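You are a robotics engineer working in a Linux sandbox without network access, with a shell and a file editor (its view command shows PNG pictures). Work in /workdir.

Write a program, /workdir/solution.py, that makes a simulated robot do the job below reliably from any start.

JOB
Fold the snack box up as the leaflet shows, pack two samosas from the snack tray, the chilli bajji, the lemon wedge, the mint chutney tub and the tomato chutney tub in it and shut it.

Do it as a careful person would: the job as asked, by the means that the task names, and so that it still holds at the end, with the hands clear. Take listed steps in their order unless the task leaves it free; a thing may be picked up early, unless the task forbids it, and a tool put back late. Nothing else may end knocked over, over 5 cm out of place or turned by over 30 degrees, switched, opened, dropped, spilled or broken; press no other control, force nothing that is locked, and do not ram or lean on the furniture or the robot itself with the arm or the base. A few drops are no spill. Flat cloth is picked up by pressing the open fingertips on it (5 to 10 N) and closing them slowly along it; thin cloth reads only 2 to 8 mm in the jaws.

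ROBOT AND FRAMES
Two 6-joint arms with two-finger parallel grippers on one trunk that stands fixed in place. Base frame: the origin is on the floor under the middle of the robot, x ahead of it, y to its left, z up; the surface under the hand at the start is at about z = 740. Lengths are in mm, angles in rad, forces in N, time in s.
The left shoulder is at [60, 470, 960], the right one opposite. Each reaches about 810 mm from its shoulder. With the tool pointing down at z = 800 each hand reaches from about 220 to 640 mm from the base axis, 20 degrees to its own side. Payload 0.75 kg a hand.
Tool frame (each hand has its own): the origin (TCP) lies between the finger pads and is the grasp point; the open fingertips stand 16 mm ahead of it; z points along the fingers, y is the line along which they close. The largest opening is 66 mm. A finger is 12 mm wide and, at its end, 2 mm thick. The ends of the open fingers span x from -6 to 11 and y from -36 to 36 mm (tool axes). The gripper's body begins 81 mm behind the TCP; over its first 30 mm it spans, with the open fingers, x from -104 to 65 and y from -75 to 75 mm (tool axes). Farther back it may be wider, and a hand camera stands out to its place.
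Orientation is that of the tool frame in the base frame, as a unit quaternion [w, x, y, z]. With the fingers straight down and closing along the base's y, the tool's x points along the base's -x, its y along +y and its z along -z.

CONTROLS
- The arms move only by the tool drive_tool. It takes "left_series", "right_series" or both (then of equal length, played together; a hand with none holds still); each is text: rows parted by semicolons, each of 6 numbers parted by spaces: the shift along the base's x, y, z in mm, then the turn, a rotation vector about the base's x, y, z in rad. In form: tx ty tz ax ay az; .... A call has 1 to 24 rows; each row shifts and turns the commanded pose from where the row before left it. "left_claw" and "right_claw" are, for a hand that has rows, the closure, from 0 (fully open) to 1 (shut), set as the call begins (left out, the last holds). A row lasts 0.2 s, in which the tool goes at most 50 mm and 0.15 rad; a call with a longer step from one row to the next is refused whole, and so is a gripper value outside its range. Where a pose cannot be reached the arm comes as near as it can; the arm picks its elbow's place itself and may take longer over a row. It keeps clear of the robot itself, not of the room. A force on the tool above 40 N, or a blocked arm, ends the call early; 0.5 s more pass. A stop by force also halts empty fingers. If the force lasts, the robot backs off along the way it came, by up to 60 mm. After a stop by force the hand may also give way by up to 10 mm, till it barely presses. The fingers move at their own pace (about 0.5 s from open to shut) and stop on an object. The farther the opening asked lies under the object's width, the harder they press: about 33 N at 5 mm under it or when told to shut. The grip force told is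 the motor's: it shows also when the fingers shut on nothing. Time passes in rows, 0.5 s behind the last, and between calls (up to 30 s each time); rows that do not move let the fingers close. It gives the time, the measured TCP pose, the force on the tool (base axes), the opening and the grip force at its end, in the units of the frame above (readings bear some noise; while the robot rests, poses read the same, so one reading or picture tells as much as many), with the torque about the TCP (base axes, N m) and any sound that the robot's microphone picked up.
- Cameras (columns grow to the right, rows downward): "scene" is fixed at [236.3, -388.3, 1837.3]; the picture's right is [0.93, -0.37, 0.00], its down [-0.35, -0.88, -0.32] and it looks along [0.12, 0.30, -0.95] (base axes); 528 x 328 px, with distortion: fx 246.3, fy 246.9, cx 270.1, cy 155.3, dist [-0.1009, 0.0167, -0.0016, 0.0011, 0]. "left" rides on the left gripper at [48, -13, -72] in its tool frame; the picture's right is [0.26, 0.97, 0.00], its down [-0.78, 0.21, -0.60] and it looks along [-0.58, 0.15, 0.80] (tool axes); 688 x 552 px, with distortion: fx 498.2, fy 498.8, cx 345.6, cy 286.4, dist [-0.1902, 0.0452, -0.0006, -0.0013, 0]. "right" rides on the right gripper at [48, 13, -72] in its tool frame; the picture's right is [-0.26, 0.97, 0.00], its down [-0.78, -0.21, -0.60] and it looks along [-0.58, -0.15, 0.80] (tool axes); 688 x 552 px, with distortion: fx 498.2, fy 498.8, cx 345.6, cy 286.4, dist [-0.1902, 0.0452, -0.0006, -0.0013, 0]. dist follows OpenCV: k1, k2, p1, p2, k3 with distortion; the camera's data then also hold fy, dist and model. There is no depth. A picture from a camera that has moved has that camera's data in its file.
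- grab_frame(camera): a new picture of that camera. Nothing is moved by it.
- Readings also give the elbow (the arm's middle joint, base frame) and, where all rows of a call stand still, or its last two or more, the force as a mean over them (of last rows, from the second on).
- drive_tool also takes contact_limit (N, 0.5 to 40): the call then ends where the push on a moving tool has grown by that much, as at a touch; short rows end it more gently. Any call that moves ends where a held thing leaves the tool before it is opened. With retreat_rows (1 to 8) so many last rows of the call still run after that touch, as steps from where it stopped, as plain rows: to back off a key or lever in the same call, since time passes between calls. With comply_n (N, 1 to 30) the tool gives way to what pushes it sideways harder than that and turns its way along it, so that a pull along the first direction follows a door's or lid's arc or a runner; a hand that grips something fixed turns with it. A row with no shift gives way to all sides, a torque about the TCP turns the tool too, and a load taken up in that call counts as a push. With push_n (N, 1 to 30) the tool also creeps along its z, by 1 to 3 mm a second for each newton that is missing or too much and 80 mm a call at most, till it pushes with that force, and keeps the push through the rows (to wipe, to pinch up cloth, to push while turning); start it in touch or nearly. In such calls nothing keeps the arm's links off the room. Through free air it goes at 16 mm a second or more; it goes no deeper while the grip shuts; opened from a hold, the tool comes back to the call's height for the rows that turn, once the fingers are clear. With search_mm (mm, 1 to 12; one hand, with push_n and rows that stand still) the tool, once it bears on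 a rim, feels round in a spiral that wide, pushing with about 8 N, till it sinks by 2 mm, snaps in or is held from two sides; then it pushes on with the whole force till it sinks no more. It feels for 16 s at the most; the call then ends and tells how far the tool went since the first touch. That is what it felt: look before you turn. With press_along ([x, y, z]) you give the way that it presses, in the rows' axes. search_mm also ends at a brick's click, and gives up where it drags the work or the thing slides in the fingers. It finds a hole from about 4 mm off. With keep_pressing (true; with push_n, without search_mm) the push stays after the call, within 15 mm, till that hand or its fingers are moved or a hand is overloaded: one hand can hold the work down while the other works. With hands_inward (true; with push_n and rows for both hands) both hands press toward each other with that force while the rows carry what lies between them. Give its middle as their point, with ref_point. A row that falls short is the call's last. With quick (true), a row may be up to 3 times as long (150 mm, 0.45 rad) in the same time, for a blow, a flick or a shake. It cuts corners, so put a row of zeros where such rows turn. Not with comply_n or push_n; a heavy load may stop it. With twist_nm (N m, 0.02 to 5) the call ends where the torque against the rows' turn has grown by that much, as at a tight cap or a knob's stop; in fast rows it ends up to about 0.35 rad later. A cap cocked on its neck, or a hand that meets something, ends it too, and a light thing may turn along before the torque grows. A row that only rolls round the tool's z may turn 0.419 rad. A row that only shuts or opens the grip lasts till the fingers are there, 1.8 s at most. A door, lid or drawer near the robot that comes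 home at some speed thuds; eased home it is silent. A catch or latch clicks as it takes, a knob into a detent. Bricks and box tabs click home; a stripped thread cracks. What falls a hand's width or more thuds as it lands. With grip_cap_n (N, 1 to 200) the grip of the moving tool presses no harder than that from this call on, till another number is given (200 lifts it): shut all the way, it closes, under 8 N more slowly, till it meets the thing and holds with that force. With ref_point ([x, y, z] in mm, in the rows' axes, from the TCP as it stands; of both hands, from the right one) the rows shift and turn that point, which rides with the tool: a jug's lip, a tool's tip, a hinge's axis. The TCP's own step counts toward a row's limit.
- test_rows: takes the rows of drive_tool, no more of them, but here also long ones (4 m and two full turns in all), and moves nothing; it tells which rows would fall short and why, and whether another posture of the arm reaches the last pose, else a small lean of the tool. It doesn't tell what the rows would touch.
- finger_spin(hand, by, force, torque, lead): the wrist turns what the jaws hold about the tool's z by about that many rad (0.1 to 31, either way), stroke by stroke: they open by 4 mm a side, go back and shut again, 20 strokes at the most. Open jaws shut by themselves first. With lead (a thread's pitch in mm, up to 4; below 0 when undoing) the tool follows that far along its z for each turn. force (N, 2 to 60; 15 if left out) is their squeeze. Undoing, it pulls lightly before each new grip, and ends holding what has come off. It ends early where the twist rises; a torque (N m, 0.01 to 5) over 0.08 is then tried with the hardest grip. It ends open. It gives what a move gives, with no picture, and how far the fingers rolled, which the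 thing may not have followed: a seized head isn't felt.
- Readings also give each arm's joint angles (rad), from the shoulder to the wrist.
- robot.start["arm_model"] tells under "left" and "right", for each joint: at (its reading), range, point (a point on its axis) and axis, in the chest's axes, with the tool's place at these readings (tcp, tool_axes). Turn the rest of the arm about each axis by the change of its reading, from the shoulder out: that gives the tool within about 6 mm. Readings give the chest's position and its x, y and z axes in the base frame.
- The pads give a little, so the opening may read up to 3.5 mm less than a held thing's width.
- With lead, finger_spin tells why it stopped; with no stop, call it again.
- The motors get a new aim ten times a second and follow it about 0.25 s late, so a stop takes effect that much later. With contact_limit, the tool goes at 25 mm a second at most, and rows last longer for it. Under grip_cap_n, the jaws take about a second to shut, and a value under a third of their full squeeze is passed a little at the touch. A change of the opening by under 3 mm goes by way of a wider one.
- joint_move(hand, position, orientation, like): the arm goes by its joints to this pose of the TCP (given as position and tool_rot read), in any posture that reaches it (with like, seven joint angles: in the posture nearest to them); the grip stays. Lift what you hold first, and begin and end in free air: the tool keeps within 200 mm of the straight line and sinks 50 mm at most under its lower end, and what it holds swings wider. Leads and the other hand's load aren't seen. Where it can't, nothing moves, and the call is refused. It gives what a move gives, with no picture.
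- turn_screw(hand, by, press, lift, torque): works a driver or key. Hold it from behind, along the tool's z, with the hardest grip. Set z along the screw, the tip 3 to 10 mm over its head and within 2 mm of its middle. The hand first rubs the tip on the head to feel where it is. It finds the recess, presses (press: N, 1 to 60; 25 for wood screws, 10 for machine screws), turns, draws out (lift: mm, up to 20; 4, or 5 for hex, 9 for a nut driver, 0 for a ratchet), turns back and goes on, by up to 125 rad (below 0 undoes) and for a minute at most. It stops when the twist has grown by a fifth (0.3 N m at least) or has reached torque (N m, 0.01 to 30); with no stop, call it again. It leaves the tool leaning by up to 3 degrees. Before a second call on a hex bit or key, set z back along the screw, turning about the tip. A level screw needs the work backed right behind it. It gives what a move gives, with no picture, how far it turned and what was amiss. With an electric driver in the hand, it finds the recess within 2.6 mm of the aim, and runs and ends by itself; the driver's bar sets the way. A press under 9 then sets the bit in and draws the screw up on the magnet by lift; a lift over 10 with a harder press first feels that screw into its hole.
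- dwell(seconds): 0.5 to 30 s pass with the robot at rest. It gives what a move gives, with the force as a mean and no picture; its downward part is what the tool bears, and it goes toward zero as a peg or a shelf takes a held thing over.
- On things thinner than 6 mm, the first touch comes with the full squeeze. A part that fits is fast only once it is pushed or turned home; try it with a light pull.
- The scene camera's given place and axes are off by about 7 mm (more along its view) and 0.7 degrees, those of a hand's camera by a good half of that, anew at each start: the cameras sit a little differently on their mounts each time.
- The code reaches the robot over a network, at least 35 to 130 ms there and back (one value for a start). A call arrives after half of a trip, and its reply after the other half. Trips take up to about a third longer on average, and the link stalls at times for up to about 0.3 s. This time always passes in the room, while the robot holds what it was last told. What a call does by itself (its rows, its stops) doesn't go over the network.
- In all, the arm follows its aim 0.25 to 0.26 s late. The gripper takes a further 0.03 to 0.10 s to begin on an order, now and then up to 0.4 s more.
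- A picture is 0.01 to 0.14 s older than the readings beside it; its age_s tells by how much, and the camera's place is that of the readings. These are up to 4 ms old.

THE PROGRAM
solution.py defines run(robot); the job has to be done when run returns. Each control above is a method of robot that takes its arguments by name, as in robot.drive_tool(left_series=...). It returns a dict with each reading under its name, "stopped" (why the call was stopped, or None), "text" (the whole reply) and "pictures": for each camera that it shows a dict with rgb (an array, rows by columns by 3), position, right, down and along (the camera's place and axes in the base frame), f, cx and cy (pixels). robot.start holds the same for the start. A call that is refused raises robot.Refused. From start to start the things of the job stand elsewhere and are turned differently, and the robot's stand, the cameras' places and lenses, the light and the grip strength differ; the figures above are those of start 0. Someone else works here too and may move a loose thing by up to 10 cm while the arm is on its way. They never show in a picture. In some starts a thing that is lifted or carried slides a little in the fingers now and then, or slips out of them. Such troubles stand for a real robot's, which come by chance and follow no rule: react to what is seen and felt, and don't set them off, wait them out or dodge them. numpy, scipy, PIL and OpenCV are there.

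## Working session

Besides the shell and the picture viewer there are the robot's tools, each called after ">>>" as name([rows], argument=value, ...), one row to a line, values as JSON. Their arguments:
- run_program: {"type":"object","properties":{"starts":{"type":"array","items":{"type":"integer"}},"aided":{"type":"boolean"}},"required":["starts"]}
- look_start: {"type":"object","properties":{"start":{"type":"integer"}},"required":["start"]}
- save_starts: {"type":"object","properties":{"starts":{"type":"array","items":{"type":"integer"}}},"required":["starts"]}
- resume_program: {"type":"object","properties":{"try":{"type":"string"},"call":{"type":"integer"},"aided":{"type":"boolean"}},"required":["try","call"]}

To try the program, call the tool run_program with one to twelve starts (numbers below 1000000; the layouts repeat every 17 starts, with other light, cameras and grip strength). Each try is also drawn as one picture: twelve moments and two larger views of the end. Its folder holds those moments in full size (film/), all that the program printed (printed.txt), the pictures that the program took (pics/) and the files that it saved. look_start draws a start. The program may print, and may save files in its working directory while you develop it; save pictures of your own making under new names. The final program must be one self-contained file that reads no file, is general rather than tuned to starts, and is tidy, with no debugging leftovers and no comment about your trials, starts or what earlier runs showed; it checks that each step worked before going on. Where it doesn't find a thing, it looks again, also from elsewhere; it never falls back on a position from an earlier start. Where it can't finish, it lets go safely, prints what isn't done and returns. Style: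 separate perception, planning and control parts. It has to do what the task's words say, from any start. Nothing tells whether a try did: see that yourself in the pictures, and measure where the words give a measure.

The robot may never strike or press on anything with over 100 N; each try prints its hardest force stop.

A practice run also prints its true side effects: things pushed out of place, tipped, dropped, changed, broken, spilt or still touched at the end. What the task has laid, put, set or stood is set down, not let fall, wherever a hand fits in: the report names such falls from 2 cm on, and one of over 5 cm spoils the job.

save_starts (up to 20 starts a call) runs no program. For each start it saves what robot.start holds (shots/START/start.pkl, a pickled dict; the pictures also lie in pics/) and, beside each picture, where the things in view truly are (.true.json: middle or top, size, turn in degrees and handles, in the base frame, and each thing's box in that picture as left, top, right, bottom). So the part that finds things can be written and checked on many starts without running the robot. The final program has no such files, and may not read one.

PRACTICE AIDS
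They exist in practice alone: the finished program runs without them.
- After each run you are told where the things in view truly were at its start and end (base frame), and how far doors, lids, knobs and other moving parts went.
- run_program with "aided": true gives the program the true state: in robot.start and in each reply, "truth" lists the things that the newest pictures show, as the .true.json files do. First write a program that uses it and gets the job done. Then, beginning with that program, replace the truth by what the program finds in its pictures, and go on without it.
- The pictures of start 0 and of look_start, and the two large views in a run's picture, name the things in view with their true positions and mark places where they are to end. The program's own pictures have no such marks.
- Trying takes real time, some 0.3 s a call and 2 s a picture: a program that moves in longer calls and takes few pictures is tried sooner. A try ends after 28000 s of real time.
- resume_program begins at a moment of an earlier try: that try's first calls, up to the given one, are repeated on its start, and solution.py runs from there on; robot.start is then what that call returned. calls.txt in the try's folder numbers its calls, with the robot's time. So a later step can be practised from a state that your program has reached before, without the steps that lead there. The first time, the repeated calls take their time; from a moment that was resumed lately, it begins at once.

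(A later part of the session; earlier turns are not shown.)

```bash
cd /workdir; cat src/e_folding.py src/f_packing.py
```

```text
# Lifting a chain of three panels by its free edge with one finger.  Each row has the angles of
# the three creases and the hand's lean (degrees), the finger's overlap with the edge, and its
# forces along and across the card.
ROLL = [(7, 0, 0, 35, 12, 0, 0), (17, 8, 7, 22, 10, 1, 4.5), (36, 8, 7, 14, 10, 1, 3.5),
        (60, 7, 6, 8, 11, 1, 3), (75, 7, 6, 6, 11, 0, 3), (90, 7, 6, 4, 10, 0, 3),
        (93, 20, 12, 0, 10, 0, 8), (93, 42, 11, 0, 10, 0, 6.5), (84, 50, 11, 0, 10, 3, 6),
        (85, 70, 11, 0, 10, 3, 6), (87, 90, 11, 0, 10, 2, 7), (87, 92, 22, 0, 10, 2, 10)]
UNROLL = [(87, 88, 20, 0, 10, 0, 3), (80, 65, 20, 0, 10, 0, 2), (60, 55, 20, 0, 10, 0, 0)]
RAISE = [(3, 0, 0, 35, 12, 0, 0), (17, 14, 3, 22, 12, 0.5, 2), (36, 12, 3, 16, 12, 0.5, 1.5),
         (60, 10, 2, 16, 14, 0, 1), (90, 9, 2, 25, 16, 0, 1), (93, 13, 3, 25, 16, 0, 2)]
LOWER = [(80, 5, 1, 0, 12, 0, 0), (62, 0, 0, 0, 12, 0, 0), (45, 0, 0, 0, 12, 0, 0)]

# Scooping up the blank's near edge: its tilt, how far under and below the edge the fingertip is,
# the hand's lean and slant, and the forces inward and upward.
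SCOOP = [(0, -7, -2.5, 19, 0, 0, 0), (0, 3.5, -1, 22, 0, 2, -1), (8, 6, 6, 29, 0, 2, 1),
         (20, 15, 8, 42, 5, 2, 2), (30, 25, 5, 45, 15, 2, 2), (36, 28, 3, 45, 15, 2, 2)]
# Setting it down with the near wall in the jaws: its tilt, the wall's slope, how far the blank
# has come toward the robot, and the force downward.
FORK = [(25, 25, 0, -0.8), (15, 35, 0, 1), (7, 50, 12, 2), (2, 62, 30, 3), (0, 70, 50, 3)]
PRISE_ANGLE = rad(35)
EAR_TWIST = rad(147)

# Turning the inner wall down with the jaws astride the front: the inner fingertip's place (x, z),
# the opening, the hand's tilt, and the forces along x and z.
TURN_DOWN = [(135, 78, 52, 0, 0, 0), (84, 76, 52, 0, -1, -1), (57, 62, 52, 0, 0, -3),
             (54, 50, 52, 0, 2, -6), (55, 38, 52, 0, 2, -12), (61, 27, 46, 0, 3, -9),
             (67, 20, 36, 6, 3, -5), (74, 15, 28, 10, 3, -1), (82, 14, 20, 12, 2, 3),
             (86.5, 14, 15, 12, 0, 3)]

# Swinging the lid over with a finger's back: the angles of the back wall and the lid, how far up
# the lid the finger is, the hand's lean, and the forces across and along the lid.
SWING = [(38, 0, 168, 65, 0, 0), (60, 3, 168, 58, 0.6, 0), (88, 8, 164, 50, 1, 0.5),
         (91, 20, 158, 45, 3, 1.5), (91, 40, 145, 35, 2.5, 2)]
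SWING_ON = [(91, 55, 100, 22, 2.5, 1.5), (90, 62, 62, 16, 3.5, 2), (89, 65, 44, 16, 4, 2),
            (89, 66, 44, 40, 4, 0)]
# Bending the flap in behind the front wall: the angles of the lid and the flap, and the force.
TUCK = [(66, 52, 0), (70, 70, 2), (72, 88, 3.5), (75, 104, 5), (79, 104, 5), (82, 102, 5)]
NEST = 58.0                     # the opening at which one finger is on the lid, the other behind it


def sweep(start, end, step):
    return np.linspace(start, end, int(abs(end - start) / rad(step)) + 2)


def with_midpoints(rows):
    rows = np.array(rows, float)
    return np.insert(rows, range(1, len(rows)), (rows[1:] + rows[:-1]) / 2, 0)


class FoldPlanner(Planner):
    """The strokes that fold the box, as poses and the forces to exert at them."""

    # ---- the first wall, from a blank that lies flat ----------------------------------

    def fork(self):
        s = self.near()
        return Bite(side_wall(s), -45 * s, rad(20), rad(15) * s, -s)

    def tilted(self, tilt, bend=0.0, shift=0.0):
        """The blank's frames when it is lifted about its far crease."""
        s = self.near()
        hinge = turned_about(PANELS[side_wall(-s)].pivot, EX * s * tilt)
        return panel_frames(self.world.box() @ frame(p=(0, s * shift, 0)) @ hinge, {side_wall(s): bend})

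    def prise_place(self):
        """Where along the box its near edge is lifted, so that both hands reach their places."""
        return np.clip(20 - self.near() * self.world.box()[1, 3], -30, 58)

    def prising(self, angle, beyond=0.0):
        """The pose in which a fingertip bears on the near edge of the tilted blank."""
        s, reach = self.near(), 2 * HALF + WALL + beyond
        R = rot(EX * s * 0.8 * angle) @ oriented(vec(0.2, -0.12 * s, -1), EY)
        tip = vec(self.prise_place(), s * (reach * np.cos(angle) - HALF), 1 + reach * np.sin(angle))
        return self.world.box() @ placed(tip, R, self.fork().trailing_tip(OPEN))

    def prise_stroke(self, start, end):
        angles = sweep(start, end, 5)
        return ([self.prising(a) for a in angles],
                [self.box_way(*rot(EX * self.near() * a) @ [0, -9 * self.near(), 1]) for a in angles])

    def scoop_stroke(self):
        bite, poses, forces = self.fork(), [], []
        for tilt, under, below, lean, slant, inward, upward in SCOOP:
            tip = apply(bite.crease(self.tilted(rad(tilt))), [0, bite.width - under, -CARD / 2 - below])
            R = bite.crease(self.tilted(0.0))[:3, :3] @ bite.axes(rad(90 - lean), rad(slant) * self.near())
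            poses.append(placed(tip, R, bite.trailing_tip(OPEN)))
            forces.append(self.box_way(0, -inward * self.near(), upward))
        return poses, forces

    def fork_stroke(self, opening=None):
        return ([self.fork().holding(self.tilted(rad(tilt), rad(slope - tilt), shift), opening)
                 for tilt, slope, shift, _ in FORK], [-row[3] * EZ for row in FORK])

    def after_fork(self):
        return self.world.box() @ frame(p=(0, self.near() * FORK[-1][2], 0))

    # ---- pushing a wall over ---------------------------------------------------------

    def push_stroke(self, bite, start, end, kept, clear=0.0):
        """Push a wall on with the trailing finger, the fingers about down."""
        poses, forces = [], []
        for angle in sweep(start, end, 8):
            frames = self.world.frames(**{bite.name: angle})
            lean, overlap, grab = (np.interp(angle, rad([20, 50, 85]), values) for values in
                                   (rad([12, 10, 4]), (7.5, 9, 13), (4, 3, 0)))
            poses.append(bite.pushing(frames, np.pi / 2 - angle - lean, overlap, clear))
            forces.append(bite.crease(frames)[:3, :3]
                          @ [0, -grab, crease_moment(angle, kept) / (bite.width - 5)])
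        return poses, forces

    def choose_push(self, name, deepest):
        """The hand and the bite that push a wall over from where it rests."""
        angle, card, fixtures = self.world.angle(name), box_cloud(self.world.frames()), self.fixtures()

        def room(choice):
            hand, bite = choice
            poses = self.push_stroke(bite, angle, deepest, angle)[0]
            return self.room(hand, [shifted(poses[0], 35 * EZ)] + poses[::4], OPEN, fixtures, card)

        return best(((slant ** 2, (hand, Bite(name, along, 0.0, slant, flip))) for hand, along, slant, flip
                     in product(HANDS, (45, -45), rad([0, 18, -18, 32, -32]), (1, -1))),
                    room, 20, "push a side up")

    # ---- twisting small flaps --------------------------------------------------------

    def twist_stroke(self, bite, start, end):
        return [bite.pinching(self.world.frames(**{bite.name: a})) for a in sweep(start, end, 15)]

    def _pinches(self, hand, name):
        """Ways to pinch an ear, a wing or the lid's flap, with their costs."""
        panel = PANELS[name]
        for flip in (1, -1):
            if "ear" in name:
                crease = crease_frame(self.world.frames(), name)
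                upward, outward = np.sign(crease[2, 0]), rot_z(bearing_of(hand, crease[:3, 3]))
                for sway in rad([0, 4, 8]):
                    yield 4 * sway, Bite(name, 6 * upward, 0.0, -np.pi / 2 * upward, flip, 33,
                                         rot(-sway * outward[:, 1]))
            elif "wing" in name:
                for slant in rad([55, 65, 75]):
                    yield slant - rad(55), Bite(name, (-296 - panel.pivot[0]) * panel.axis[0], 0.0,
                                                slant * panel.axis[0], flip, 27)
            else:
                for along, slant in product((0, 40, -40), rad([0, 20, -20, 40, -40, 55, -55])):
                    yield abs(along) / 200 + abs(slant) / 2, Bite(name, along, 0.0, slant, flip, 17)

    def choose_twist(self, hand, name, deepest):
        avoid = np.vstack([self.fixtures(), self.other_arm(hand)])

        def room(bite):
            poses = self.twist_stroke(bite, self.world.angle(name), deepest)
            return self.room(hand, [drawn_back(poses[0], 35)] + poses, 0, avoid)

        return best(self._pinches(hand, name), room, 25, "turn the " + name.strip("+-"))

    # ---- the front and the back ------------------------------------------------------

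    def edge_stroke(self, bite, rows):
        poses, forces = [], []
        for *angles, lean, overlap, grab, force in with_midpoints(rows):
            frames = self.world.frames(**dict(zip(lineage(bite.name)[::-1], rad(angles))))
            poses.append(bite.pushing(frames, rad(90 - sum(angles) - lean), overlap))
            forces.append(bite.crease(frames)[:3, :3] @ [0, -grab, force])
        return poses, forces

    def before_edge(self, bite, rows, outward, upward):
        """The stroke's first pose, but short of the edge."""
        return shifted(self.edge_stroke(bite, rows[:2])[0][0],
                       self.box_way(*PANELS[bite.name].out) * outward + upward * EZ)

    def edge_room(self, hand, bite, rows, avoid):
        way = [self.before_edge(bite, rows, 16, 2)] + self.edge_stroke(bite, rows)[0][::2]
        return min(self.room(hand, way[:2], OPEN, avoid), self.room(hand, way, OPEN))

    def edge_bites(self, name):
        """Ways to get a finger under the blank's front or back end, with their costs."""
        alongs = (0,) if name == "inner" else (20, -20, 50, -50)
        return [(slant ** 2 + abs(along) / 200, Bite(name, along, 0.0, slant, flip))
                for along, slant, flip in product(alongs, rad([0, 15, -15]), (1, -1))]

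    def choose_edge(self, hand, name, rows):
        fixtures = self.fixtures()
        return best(self.edge_bites(name), lambda bite: self.edge_room(hand, bite, rows, fixtures), 20,
                    "get under the blank's end")

    def either_way_round(self, hand, poses_for, what):
        """Of the hand's two ways round, 1 and -1, the one with more room for some poses."""
        other = self.other_arm(hand)
        return best([(0, 1), (0, -1)], lambda flip: self.room(hand, poses_for(flip), 30, other), 40, what)

    def astride(self, flip, x, z, opening, tilt=0.0):
        """The pose with the jaws astride the front wall and the inner fingertip at (x, z)."""
        R = rot_y(-rad(tilt)) @ oriented(-EZ, flip * EX)
        return self.world.box() @ placed(vec(x, 0, z), R, TIP - [0, flip * opening / 2, 0])

    def on_front_wall(self, flip, z):
        return self.world.box() @ placed(vec(89, 0, z), oriented(-EZ, flip * EY))

    # ---- the lid ---------------------------------------------------------------------

    def lid_frames(self, back, lid, flap=52):
        return self.world.frames(back=rad(back), lid=rad(lid), flap=rad(flap))

    def behind_lid(self, flip, back, lid, up, lean, clear=0.0, opening=OPEN):
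        point = apply(self.lid_frames(back, lid)["lid"], [-HALF - WALL - up, 0, -1 - clear])
        R = self.world.box()[:3, :3] @ rot_y(-rad(lean)) @ oriented(-EZ, flip * EX)
        return placed(point, R, TIP + [0, flip * (opening / 2 + 1), 0])

    def swing_stroke(self, flip, rows):
        return ([self.behind_lid(flip, *row[:4]) for row in rows],
                [self.lid_frames(*row[:2])["lid"][:3, :3] @ [row[5], 0, row[4]] for row in rows])

    def lid_cloud(self, back, lid):
        frames = self.lid_frames(back, lid, np.degrees(self.world.angle("flap")))
        return box_cloud({name: T for name, T in frames.items() if "lid" in lineage(name)})

    def before_flap(self, flip, lid, flap, clear=0.0):
        point = apply(self.lid_frames(90, lid, flap)["flap"], PANELS["flap"].pivot * EX - [26, 0, 2 + clear])
        return placed(point, self.world.box()[:3, :3] @ rot_y(rad(45)) @ oriented(-EZ, flip * EX))

    def on_lid(self, flip, x, z):
        return self.world.box() @ placed(vec(x, 0, z), rot_y(rad(30)) @ oriented(-EZ, flip * EX))

    # ---- where to work ---------------------------------------------------------------

    def footprint(self, zone=NOTHING):
        """Points on the table under the box as it is folded, and in a zone, in the box's frame."""
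        return np.vstack([box_cloud(panel_frames(np.eye(4), self.world.angles())), zone]) * [1, 1, 0]

    def _work_place(self, xs, ys, ideal, room, zone=NOTHING):
        """A place for the box, and the points on the table that it needs free to get and be there.

        With the box supposed at a place, room(points) tells how well the hands can work on it.
        Tubs count against a place only as a cost, for they can be set aside.
        """
        here, tubs = self.world.box(), [thing for thing in self.things if thing.kind is TUB]
        fixed, loose = self.fixtures(tubs), np.vstack([NOTHING] + [tub.cloud()[::3] for tub in tubs])
        card, needed = (cKDTree(self.footprint(extra)[:, :2]) for extra in (NOTHING, zone))

        def gap(place, points):
            return min(tree.query(apply(inverse(T), points)[:, :2])[0].min(initial=99)
                       for tree, T in ((needed, place), (card, blend(here, place, 0.5))))

        def room_at(place):
            least = gap(place, fixed) - 4
            with self.world.supposing(place):
                return least if least <= 0 else min(least, room(fixed))

        places = [(0.25 + np.hypot(x - ideal[0], y - ideal[1]) / 150 + abs(turn), on_table(x, y, np.pi / 2 + turn))
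                  for x, y, turn in product(xs, ys, rad([0, 6, -6, 12]))]
        if (xs[0] - 6 < here[0, 3] < xs[-1] + 8 and ys[0] - 6 < here[1, 3] < ys[-1] + 6
                and abs(yaw_of(here) - rad(93)) < rad(12)):
            places.append((0.0, here))
        place = best([(cost + (gap(T, loose) < 8), T) for cost, T in places], room_at, 9, "make room for the work")
        return place, np.vstack([apply(place, self.footprint(zone))] + [
            apply(blend(here, place, u), self.footprint()) for u in (0.3, 0.65)])

    def blank_place(self):
        def room(_):
            return min(self.room("right", poses, 40) for poses in (
                [self.prising(0), self.prising(PRISE_ANGLE)], self.scoop_stroke()[0][1::2], self.fork_stroke()[0][::2]))

        return self._work_place((422, 430, 440), range(-90, 71, 10), (430, 20), room,
                                self.footprint() + [0, FORK[-1][2], 0])

    def _twist_room(self, hand, name):
        return max(self.room(hand, self.twist_stroke(bite, 0, EAR_TWIST)[::3], 0) for _, bite in self._pinches(hand, name))

    def front_ears_place(self):
        return self._work_place((350, 365, 380, 395), range(-70, 81, 10), self.world.box()[:2, 3],
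                                lambda _: min(self._twist_room("left", "front ear" + s) for s in "+-"))

    def front_wall_place(self):
        def room(fixed):
            return max(self.edge_room("left", bite, ROLL, fixed) for _, bite in self.edge_bites("inner")) - 3

        return self._work_place((350, 365, 380, 395), range(-90, 81, 10), self.world.box()[:2, 3], room)

    def back_place(self):
        behind = np.mgrid[-425:-360:10, -10:51:10, :1].reshape(3, -1).T
        return self._work_place((365, 380, 390), range(-10, 61, 10), (378, 20),
                                lambda _: self._twist_room("right", "back ear-"), behind)


# Where each thing goes on the box's floor: x, y, and the direction in which the jaws close.
SLOTS_IN_BOX = [(SAMOSA, -50, -37, 90), (SAMOSA, -50, 37, 90), (BAJJI, -3, -28, 0), (LEMON, -3, 54, 0),
                (MINT, 46, -37, 90), (TOMATO, 46, 37, 90)]
FLOOR_LOW, FLOOR_HIGH = vec(-88, -87), vec(78, 87)      # what the ears, wings and flap leave free


class Grasp:
    """A hand's pose on a thing, and the frame on the thing's foot whose y the jaws close along."""

    def __init__(self, thing, turn, lean, tilt, flip):
        kind = thing.kind
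        self.thing, self.opening = thing, min(OPEN, kind.width + 16)
        self.foot = thing.pose @ frame(rot_z(turn)) @ frame(p=kind.grip * [1, 1, 0])
        T = self.foot @ placed(kind.grip * EZ, rot(EX * tilt) @ rot_y(lean) @ oriented(-EZ, flip * EY))
        tips = FINGER[:4] + [0, self.opening / 2, 0]
        lowest = apply(T, np.vstack([tips, tips * [1, -1, 1]]))[:, 2].min()
        self.pose = drawn_back(T, (lowest - self.foot[2, 3] - kind.low) / T[2, 2])

    def eyeing(self):
        """A pose on the way down from which the camera sees the thing between the fingers."""
        return self.pose @ frame(p=(40, 0, -110))

    def move_to(self, foot):
        return foot @ inverse(self.foot)


class PackPlanner(FoldPlanner):
    """How to pick things up, carry them and set them down."""

    def on_free_table(self, point):
        behind, aside, _ = apply(inverse(self.leaflet), point)
        return 190 < point[0] < 900 and abs(point[1]) < 750 and (behind < 0 or abs(aside) > LEAFLET[1] / 2)

    def floor_margin(self, cloud):
        flat = apply(inverse(self.world.box()), cloud)[:, :2]
        return np.minimum(flat - FLOOR_LOW, FLOOR_HIGH - flat).min()

    def in_box(self, thing):
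        return self.floor_margin(thing.cloud()) > -6

    def slots(self, x, y, closing):
        """Places on the box's floor, with costs that grow away from the one meant."""
        steps = (0, 5, -5, 12, -12, 25, -25, 50, -50, 90, -90)
        for dx, dy, turn, half in product(steps, steps, (0, 20, -20, 45, -45, 90), (0, 180)):
            if abs(x + dx) < 70 and abs(y + dy) < 70:
                yield (np.hypot(dx, dy) / 20 + abs(turn) / 25,
                       self.world.box() @ frame(rot_z(rad(closing + turn + half)), (x + dx, y + dy, CARD)))

    def places_aside(self, thing, needed):
        """Places on the table near a thing, well off some points and the lane behind the box."""
        lane = np.mgrid[290:480:20, -440:0:20, :1].reshape(3, -1).T
        taken = cKDTree(np.vstack([needed, lane, self.fixtures([thing])])[:, :2])
        for dx, dy in product(range(-240, 241, 30), repeat=2):
            x, y = thing.place()[:2] + [dx, dy]
            if 320 < x < 560 and abs(y) < 580 and taken.query([x, y])[0] > 60:
                yield from ((np.hypot(dx, dy) / 100, on_table(x, y, turn)) for turn in rad(range(0, 360, 60)))

    def _grasps(self, thing, like):
        ways = thing.kind.ways
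        turns = np.arange(ways) * 2 * np.pi / ways if ways == 3 else [0.0] if ways else rad(range(0, 180, 30))
        for turn, lean, tilt, flip in product(turns, rad([0, 12, -12, 22, -22, 32, -32, 40, -40]),
                                              rad([0, 8, -8, 20, -20]), (1, -1)):
            grasp = Grasp(thing, turn, lean, tilt, flip)
            change = 0 if like is None else min(0.4, np.linalg.norm(step_between(like, grasp.pose)[1]))
            yield lean ** 2 * 2 + abs(tilt) * 6 + change, grasp

    def _set_down_room(self, hand, grasp, foot, avoid):
        move = grasp.move_to(foot)
        T, cloud = move @ grasp.pose, apply(move, grasp.thing.cloud())
        least = self.floor_margin(cloud) + 4 if foot[2, 3] > TABLE_Z + 1 else 60
        if least > 0:
            least = min(least, self.room(hand, [shifted(T, 65 * EZ), T, drawn_back(T, 60)],
                                         grasp.thing.kind.width + 10, avoid))
        return least if least <= 0 else min(least, closest(cloud, avoid) + 1)

    def choose_grasp(self, hand, thing, places, like=None):
        """A grasp with room for the fingers, and the place (of some) to set the thing down with it."""
        avoid, own = np.vstack([self.fixtures([thing]), self.standing_card()]), thing.cloud()
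        places = sorted(places, key=lambda pair: pair[0])

        def room(grasp):
            least = self.room(hand, [grasp.eyeing(), drawn_back(grasp.pose, 30), grasp.pose,
                                     shifted(grasp.pose, 70 * EZ)], grasp.opening, avoid, own) + 2
            return least if least <= 0 else min(least, 3 + max(0, *(
                self._set_down_room(hand, grasp, foot, avoid) for _, foot in places[:6])))

        grasp = best(self._grasps(thing, like), room, 9, "take hold of the " + thing.name)
        return grasp, best(places, lambda foot: self._set_down_room(hand, grasp, foot, avoid), 6,
                           "set the %s down" % thing.name)

    def carry_path(self, hand, grasp, foot):
        """Poses that take a held thing to a place, level and no higher than need be."""
        move = grasp.move_to(foot)
        start, end = grasp.pose[:3, 3], (move @ grasp.pose)[:3, 3]
        avoid = self.everything(hand, [grasp.thing])
        tree, held = cKDTree(avoid), apply(inverse(grasp.pose), grasp.thing.cloud())
        across = np.cross(EZ, unit((end - start) * [1, 1, 0]))

        def path(height, aside, turn):
            return [frame(rot_z(turn * u) @ grasp.pose[:3, :3], start + (end - start) * u + height * EZ
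                          + across * aside * np.sin(np.pi * u)) for u in np.linspace(0, 1, 21)]

        def room(poses):
            if min(T[0, 3] for T in poses) < min(280, start[0], end[0]) - 1:
                return 0
            least = min(tree.query(apply(T, held))[0].min() for T in poses) - 8
            return least if least <= 0 else min(least, self.room(hand, poses, grasp.thing.kind.width, avoid))

        turns = yaw_of(move) - vec(0, 2 * np.pi * np.sign(yaw_of(move)))
        return best(((height / 70 + abs(aside) / 150 + abs(turn) / 3, path(height, aside, turn))
                     for height, aside, turn in product((45, 75, 110, 160, 220), (0, 80, -80, 150, -150), turns)),
                    room, 12, "carry the " + grasp.thing.name)
```

```bash
cd /workdir; sed -n 1,380p src/g_job.py
```

```text
# ======================================================================================
# The job
# ======================================================================================

# Hand poses for calibration, from the blank's floor: ahead, aside, height; heading, lean, roll.
CALIBRATION = [(-90, 170, 960, 20, 0, 0), (-40, 130, 850, 50, 20, 40), (-20, 130, 835, 60, 35, -50),
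               (-110, 200, 850, -10, 10, -30)]
# Places on the table that are looked over, one after another, for a thing that is missing.
LOOKOUTS = [vec(x, side * y, TABLE_Z) for x, y in
            [(460, 430), (640, 380), (320, 440), (520, 580), (700, 520), (540, 200), (300, 220), (420, 30)]
            for side in (1, -1)]
TRIES = 4
GRIP_ON_FOOD = 8.0              # N


def trace(*words):
    pass


def in_degrees(**angles):
    return {name: rad(angle) for name, angle in angles.items()}


class Worker:
    """Getting about, looking and holding: what all steps of the job are made of."""

    def __init__(self, robot):
        self.robot = robot
        self.world = World(robot.start["pictures"]["scene"])
        self.rig = Rig(robot, self.world)
        self.arms = self.rig.arms
        self.left, self.right = self.arms["left"], self.arms["right"]
        self.plan = PackPlanner(self.rig)
        self.states = [{}]              # how the creases being worked on may stand after a mishap
        self.lost_at = []               # where to look first for a thing that has gone missing

    # ---- getting about ---------------------------------------------------------------

    def travel(self, arm, T, opening=None):
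        stations = self.plan.route(arm, T, arm.opening if opening is None else opening)
        self.rig.play(arm.through(stations, claw=opening))
        arm.learn()

    def park(self, *arms):
        for arm in arms:
            T = frame(leaning(0.0), (320, -400 * SIDE[arm.hand], 1000))
            if np.linalg.norm(arm.target()[:3, 3] - T[:3, 3]) > 30:
                self.travel(arm, T)

    def let_go(self, arm, opening=None, distance=40):
        """Ease off, open the jaws if asked, and draw back along the fingers."""
        T = arm.target()
        arm.follow([T])
        if opening is not None:
            arm.grip(opening)
        arm.follow([drawn_back(T, distance)], 90)

    # ---- looking at the box ----------------------------------------------------------

    def overlook(self):
        return View("scene", self.robot.grab_frame(camera="scene")["pictures"]["scene"])

    def look(self, arm, states=({},)):
        view = arm.look()
        sighting = self.world.see_box(view, states)
        trace("look", view, sighting)
        return sighting

    def inspect(self, arm, point, states=({},), height=240):
        """Look at a point of the box from the hand's own side."""
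        point = apply(self.world.box(), point)
        self.travel(arm, self.plan.view(arm.hand, point, SIDE[arm.hand] * np.pi / 2, height), OPEN)
        if self.look(arm, states).fails():
            raise Trouble("the box does not look as expected")

    def find_box_again(self):
        """Find the box anew, wherever it has gone, and see how its creases stand."""
        world, scene = self.world, self.overlook()
        _, place = find_box(world, scene, yaw_of(world.box()) + rad(np.arange(-45, 46, 3)))
        shift, turn = step_between(world.box(), place)
        if np.linalg.norm(shift) > 16 or abs(turn[2]) > rad(5):
            world.put_box(place, [8, 8, 0.04])
        world.loosen("box", [4, 4, 0.02])
        for arm, x in ((self.left, 40), (self.right, -110)):
            self.inspect(arm, vec(x * self.plan.near(), 0, 10), self.states, 300)
            self.park(arm)
        self.states = [{}]

    # ---- looking for things ----------------------------------------------------------

    def hand_for(self, point):
        return self.left if point[1] > self.world.box()[1, 3] - 60 else self.right

    def note_things(self, view, whole=0.75):
        """Bring the list of things up to date from a picture; gives those that it shows."""
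        plan, to_camera = self.plan, inverse(self.world.camera(view))
        found = [thing for thing in find_things(self.world, view)
                 if thing.whole >= whole and plan.on_free_table(thing.place())]
        old = [thing for thing in plan.things if all(thing.distance(new) > 28 for new in found)]
        old.sort(key=lambda thing: bool(view.lens.shows(apply(to_camera, thing.cloud())).all())
                 and not plan.in_box(thing))
        plan.things = [thing for name, number in NUMBER.items()
                       for thing in [t for t in found + old if t.name == name][:number]]
        trace("things", view, found)
        return found

    def look_over(self, point, height=320):
        arm = self.hand_for(point)
        self.park(self.arms[OTHER[arm.hand]])
        self.travel(arm, self.plan.view(arm.hand, point, bearing_of(arm.hand, point), height), OPEN)
        view = arm.look()
        self.note_things(view)
        return view

    def look_for_missing(self, first=()):
        for point in [*first, *LOOKOUTS]:
            if len(self.plan.things) == sum(NUMBER.values()):
                return
            with suppress(Trouble):
                self.look_over(point)
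        if len(self.plan.things) < sum(NUMBER.values()):
            raise Trouble("not all the things to pack can be seen")

    # ---- holding and moving the box --------------------------------------------------

    def press_on(self, arm, T, force):
        self.travel(arm, shifted(T, 25 * EZ), 0)
        arm.follow([T, T], 60, push=[np.zeros(3), force])
        trace("hold", arm)

    def hold(self, arm, spots, avoid, force=-20 * EZ, height=CARD):
        """Press shut fingers on one of some spots of the card, off the other hand's way."""
        self.press_on(arm, self.plan.press(arm.hand, spots, avoid, height=height), force)

    def expect_card(self, arm, what):
        trace("pinch", arm)
        if not 0.8 < arm.opening < 4.5:
            raise Trouble("the %s is not between the jaws" % what)

    def take_wall(self, arm, T):
        self.travel(arm, drawn_back(T, 45), 26)
        arm.follow([T], 70)
        arm.grip(0)
        self.expect_card(arm, "side wall")

    def box_moved(self, place):
        self.world.put_box(place, [6, 6, 0.04])
        for arm, x in ((self.left, 40), (self.right, -110)):
            self.inspect(arm, vec(x * self.plan.near(), 0, 10), height=280)
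            self.park(arm)

    def drag_blank(self, place):
        """Slide the flat blank to a place under two fingertips."""
        move = place @ inverse(self.world.box())
        ends = [[(50, 0), (30, 0)], [(-250, 0), (-210, 0)]][::self.plan.near()]
        starts = {}
        for arm, spots in zip((self.left, self.right), ends):
            starts[arm] = self.plan.press(arm.hand, spots, move=move)
            self.press_on(arm, starts[arm], -6 * EZ)
        self.rig.play(*(arm.along([T, move @ T], 45, -6 * EZ + 2.5 * unit(step_between(T, move @ T)[0]))
                        for arm, T in starts.items()))
        for arm in starts:
            trace("dragged", arm)
            self.let_go(arm)
        self.park(self.right)
        self.box_moved(place)

    def slide_box(self, place):
        """Take the box to a place by its near wall."""
        move = place @ inverse(self.world.box())
        T = self.plan.wall_pinch("right", (-60, -40, -20, 0), 22, move=move)
        self.take_wall(self.right, T)
        self.right.follow([shifted(T, 4 * EZ), shifted(move @ T, 4 * EZ), move @ T], 45)
        self.let_go(self.right, 26, 45)
        self.park(self.right)
        self.box_moved(place)

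    def make_room(self, choose, bring):
        """Get the box to a place that suits the next step, after taking the tubs out of its way."""
        for _ in range(3):
            place, needed = choose()
            for name in (MINT, TOMATO):
                tub = next(thing for thing in self.plan.things if thing.name == name)
                if closest(needed[:, :2], tub.cloud()[:, :2]) < 7:
                    self.move_thing(tub, list(self.plan.places_aside(tub, needed)))
                    self.park(self.left, self.right)
            if np.allclose(place, self.world.box(), atol=1e-3):
                return
            trace("bring", place[:2, 3], np.degrees(yaw_of(place)))
            bring(place)

    # ---- moving things ---------------------------------------------------------------

    def home_in(self, arm, thing, places):
        """Look at a thing from close above until the grasp is sure; gives it and where it leads."""
        grasp, foot = self.plan.choose_grasp(arm.hand, thing, places)
        for _ in range(4):
            self.travel(arm, grasp.eyeing(), OPEN)
            alike = [t for t in self.note_things(arm.look(), 0.55) if t.name == thing.name
                     and t.distance(thing) < 130 and not self.plan.in_box(t)]
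            if not alike:
                self.plan.things = [t for t in self.plan.things if t is not thing]
                self.lost_at = [thing.place()]
                raise Trouble("the %s is not where it was" % thing.name)
            thing = min(alike, key=thing.distance)
            grasp, foot = self.plan.choose_grasp(arm.hand, thing, places, grasp.pose)
            shift, turn = step_between(arm.target(), grasp.eyeing())
            if np.linalg.norm(shift) < 20 and np.linalg.norm(turn) < 0.3:
                break
        return grasp, foot

    def set_down(self, arm, T, opening):
        arm.follow([shifted(T, 12 * EZ)], 80, carrying=True)
        arm.follow([T], 25, -1.5 * EZ, carrying=True)
        trace("down", arm)
        arm.grip(opening, grip_cap_n=200)
        self.let_go(arm, distance=60)

    def move_thing(self, thing, places):
        """Pick a thing up and set it down at one of some places."""
        arm = self.hand_for(thing.place())
        self.park(self.arms[OTHER[arm.hand]])
        grasp, foot = self.home_in(arm, thing, places)
        thing, move = grasp.thing, grasp.move_to(foot)
        path = self.plan.carry_path(arm.hand, grasp, foot)
        above = drawn_back(grasp.pose, 42)
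        self.travel(arm, above, grasp.opening)
        arm.settle(above)
        arm.follow([drawn_back(grasp.pose, 8)], 50)
        arm.follow([grasp.pose], 25, -2.0 * EZ * (thing.kind.low == 0))
        arm.grip(0, grip_cap_n=GRIP_ON_FOOD)
        held = arm.opening
        trace("gripped", arm)
        if abs(held - thing.kind.width) > 11:
            arm.grip(grasp.opening, grip_cap_n=200)
            raise Trouble("the %s is not between the jaws" % thing.name)
        self.plan.things.remove(thing)
        try:
            arm.follow([grasp.pose, shifted(grasp.pose, 15 * EZ)], 40, carrying=True)
            arm.follow(path, 130, carrying=True)
            trace("carried", arm)
            if arm.opening < 0.6 * held:
                raise Trouble("the %s slipped out" % thing.name)
            self.set_down(arm, move @ grasp.pose, min(OPEN, held + 12))
        except Trouble:
            self.lost_at = [arm.tip() * [1, 1, 0] + TABLE_Z * EZ, thing.place()]
            if arm.opening > 0.6 * held and arm.squeeze > 2:
                arm.follow([shifted(arm.target(), 30 * EZ), path[0]], 60)
                self.set_down(arm, grasp.pose, grasp.opening)
            arm.grip(grasp.opening, grip_cap_n=200)
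            raise
        self.plan.things.append(Thing(thing.name, move @ thing.pose))
        self.look_over(foot[:3, 3], 240) if foot[2, 3] < TABLE_Z + 1 else self.look_in(arm)

    def look_in(self, arm):
        middle = self.world.box()[:3, 3]
        self.travel(arm, self.plan.view(arm.hand, middle, bearing_of(arm.hand, middle), 260), OPEN)
        view = arm.look()
        self.world.see_box(view)
        self.note_things(view)

    # ---- ways of folding -------------------------------------------------------------

    def push_over(self, arm, bite, start, kept, deepest):
        """Push a side wall far over, let the crease set, and come away."""
        self.states = [{bite.name: angle} for angle in rad([15, 40, 62, 85])]
        poses, forces = self.plan.push_stroke(bite, start, deepest, kept)
        arm.follow(poses[:1], 60, forces[0], OPEN)
        arm.follow(poses, 30, forces)
        trace("pushed", arm)
        self.rig.wait(7)
        poses, forces = self.plan.push_stroke(bite, deepest, rad(55), rad(70))
        arm.follow(poses, 40, np.array(forces) * np.linspace(1, 0, len(forces))[:, None])
        arm.follow([shifted(arm.target(), 60 * EZ)], 80)
        self.world.assume(bite.name, rad(85), rad(6))
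        self.world.loosen("box", [2, 2, 0.01])

    def twist(self, arm, bite, deepest, seconds):
        """Pinch a small flap and turn it well past where it is to stay."""
        name, kept = bite.name, kept_angle(deepest)
        poses = self.plan.twist_stroke(bite, self.world.angle(name), deepest)
        self.states = [{name: angle} for angle in (0, kept / 2, kept)]
        self.travel(arm, drawn_back(poses[0], 35), 28)
        arm.follow(poses[:1], 70)
        arm.grip(0)
        self.expect_card(arm, name.strip("+-"))
        arm.follow(poses, 120)
        self.expect_card(arm, name.strip("+-"))
        self.rig.wait(seconds)
        arm.follow(self.plan.twist_stroke(bite, deepest, kept), 120)
        self.let_go(arm, 24, 35)
        self.world.assume(name, kept, rad(5))
        self.states = [{}]

    def get_under(self, arm, bite, rows, helper, pinch, lift):
        """Put a fingertip under the blank's end while the other hand lifts the box by its wall."""
        self.travel(arm, self.plan.before_edge(bite, rows, 20, 35), OPEN)
        self.look(arm)
        arm.follow([self.plan.before_edge(bite, rows, 16, 2)])
        arm.learn()
        self.take_wall(helper, pinch)
        helper.follow([shifted(pinch, lift * EZ)], 50)
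        arm.follow([self.plan.before_edge(bite, rows, 0, 1)], 40)
        trace("under", arm)
        helper.follow([shifted(pinch, 3 * EZ)], 50)

    def lift_by_edge(self, arm, bite, rows, back_rows, seconds):
        poses, forces = self.plan.edge_stroke(bite, rows)
        arm.follow(poses[1:], 40, forces[1:])
        trace("lifted", arm)
        self.rig.wait(seconds)
        poses, forces = self.plan.edge_stroke(bite, back_rows)
        arm.follow(poses, 50, forces)


class Job(Worker):
    """The steps, in the leaflet's order.  Each does what is still to do of it, and checks it."""

    def steps(self):
        return [("find the blank", self.calibrate),
                ("find the things to pack", self.survey),
                ("fold the near side up", self.first_side),
                ("fold both sides up", self.sides),
                ("turn the front ears in", self.front_ears),
                ("fold the front wall up and over", self.front_wall),
                ("turn the inner wall down", self.inner_wall),
                ("press the inner wall's tabs home", self.tabs),
                ("turn the back ears in", self.back_ears),
                ("fold the back wall up", self.back_wall),
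                ("fold the lid's wings and flap in", self.wings_and_flap),
                *(("pack a " + slot[0], partial(self.pack, index)) for index, slot in enumerate(SLOTS_IN_BOX)),
                ("shut the lid", self.shut)]

    def stands(self, name, degrees):
        return self.world.angle(name) > rad(degrees)

    def require(self, name, degrees):
        if not self.stands(name, degrees):
            raise Trouble("the %s stands at only %.0f degrees" % (name, np.degrees(self.world.angle(name))))

    # ---- first look round ------------------------------------------------------------

    def fly(self, poses):
        """Take both hands, well above everything, to their poses."""
        self.rig.play(*(arm.through([self.world.readings_for(hand, poses[hand])], claw=OPEN)
                        for hand, arm in self.arms.items()))
        for arm in self.arms.values():
            arm.learn()

    def calibrate(self):
        """Find the blank, and from it and the fingers' outlines the errors of arms and cameras."""
        world = self.world
        aside = {hand: frame(leaning(0.0), (300, -400 * SIDE[hand], 1060)) for hand in HANDS}
        self.fly(aside)
        for arm in self.arms.values():
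            world.see_fingers(arm.look())
        scenes = [self.overlook(), View("scene", self.robot.start["pictures"]["scene"])]
        fit, place = find_box(world, scenes[0], rad(np.arange(0, 360, 3)))
        trace("blank", fit)
        world.put_box(place, [8, 8, 0.04])
        world.see_box(scenes[0])
        self.plan.leaflet = find_leaflet(world, scenes)
        x, y = np.clip(place[:2, 3], (390, -60), (450, 60))
        failed = 0
        for dx, dy, z, *angles in CALIBRATION:
            heading, lean, roll = rad(angles)
            self.fly({hand: frame(leaning(s * heading, lean, s * roll), (x + dx, y - s * dy, z))
                      for hand, s in SIDE.items()})
            failed += sum(self.look(arm).fails() for arm in self.arms.values())
        self.fly(aside)
        if failed > 2:
            raise Trouble("the blank cannot be made out")

    def survey(self):
        plan = self.plan
        for arm in self.arms.values():
            self.note_things(arm.look())
        self.look_for_missing()
```

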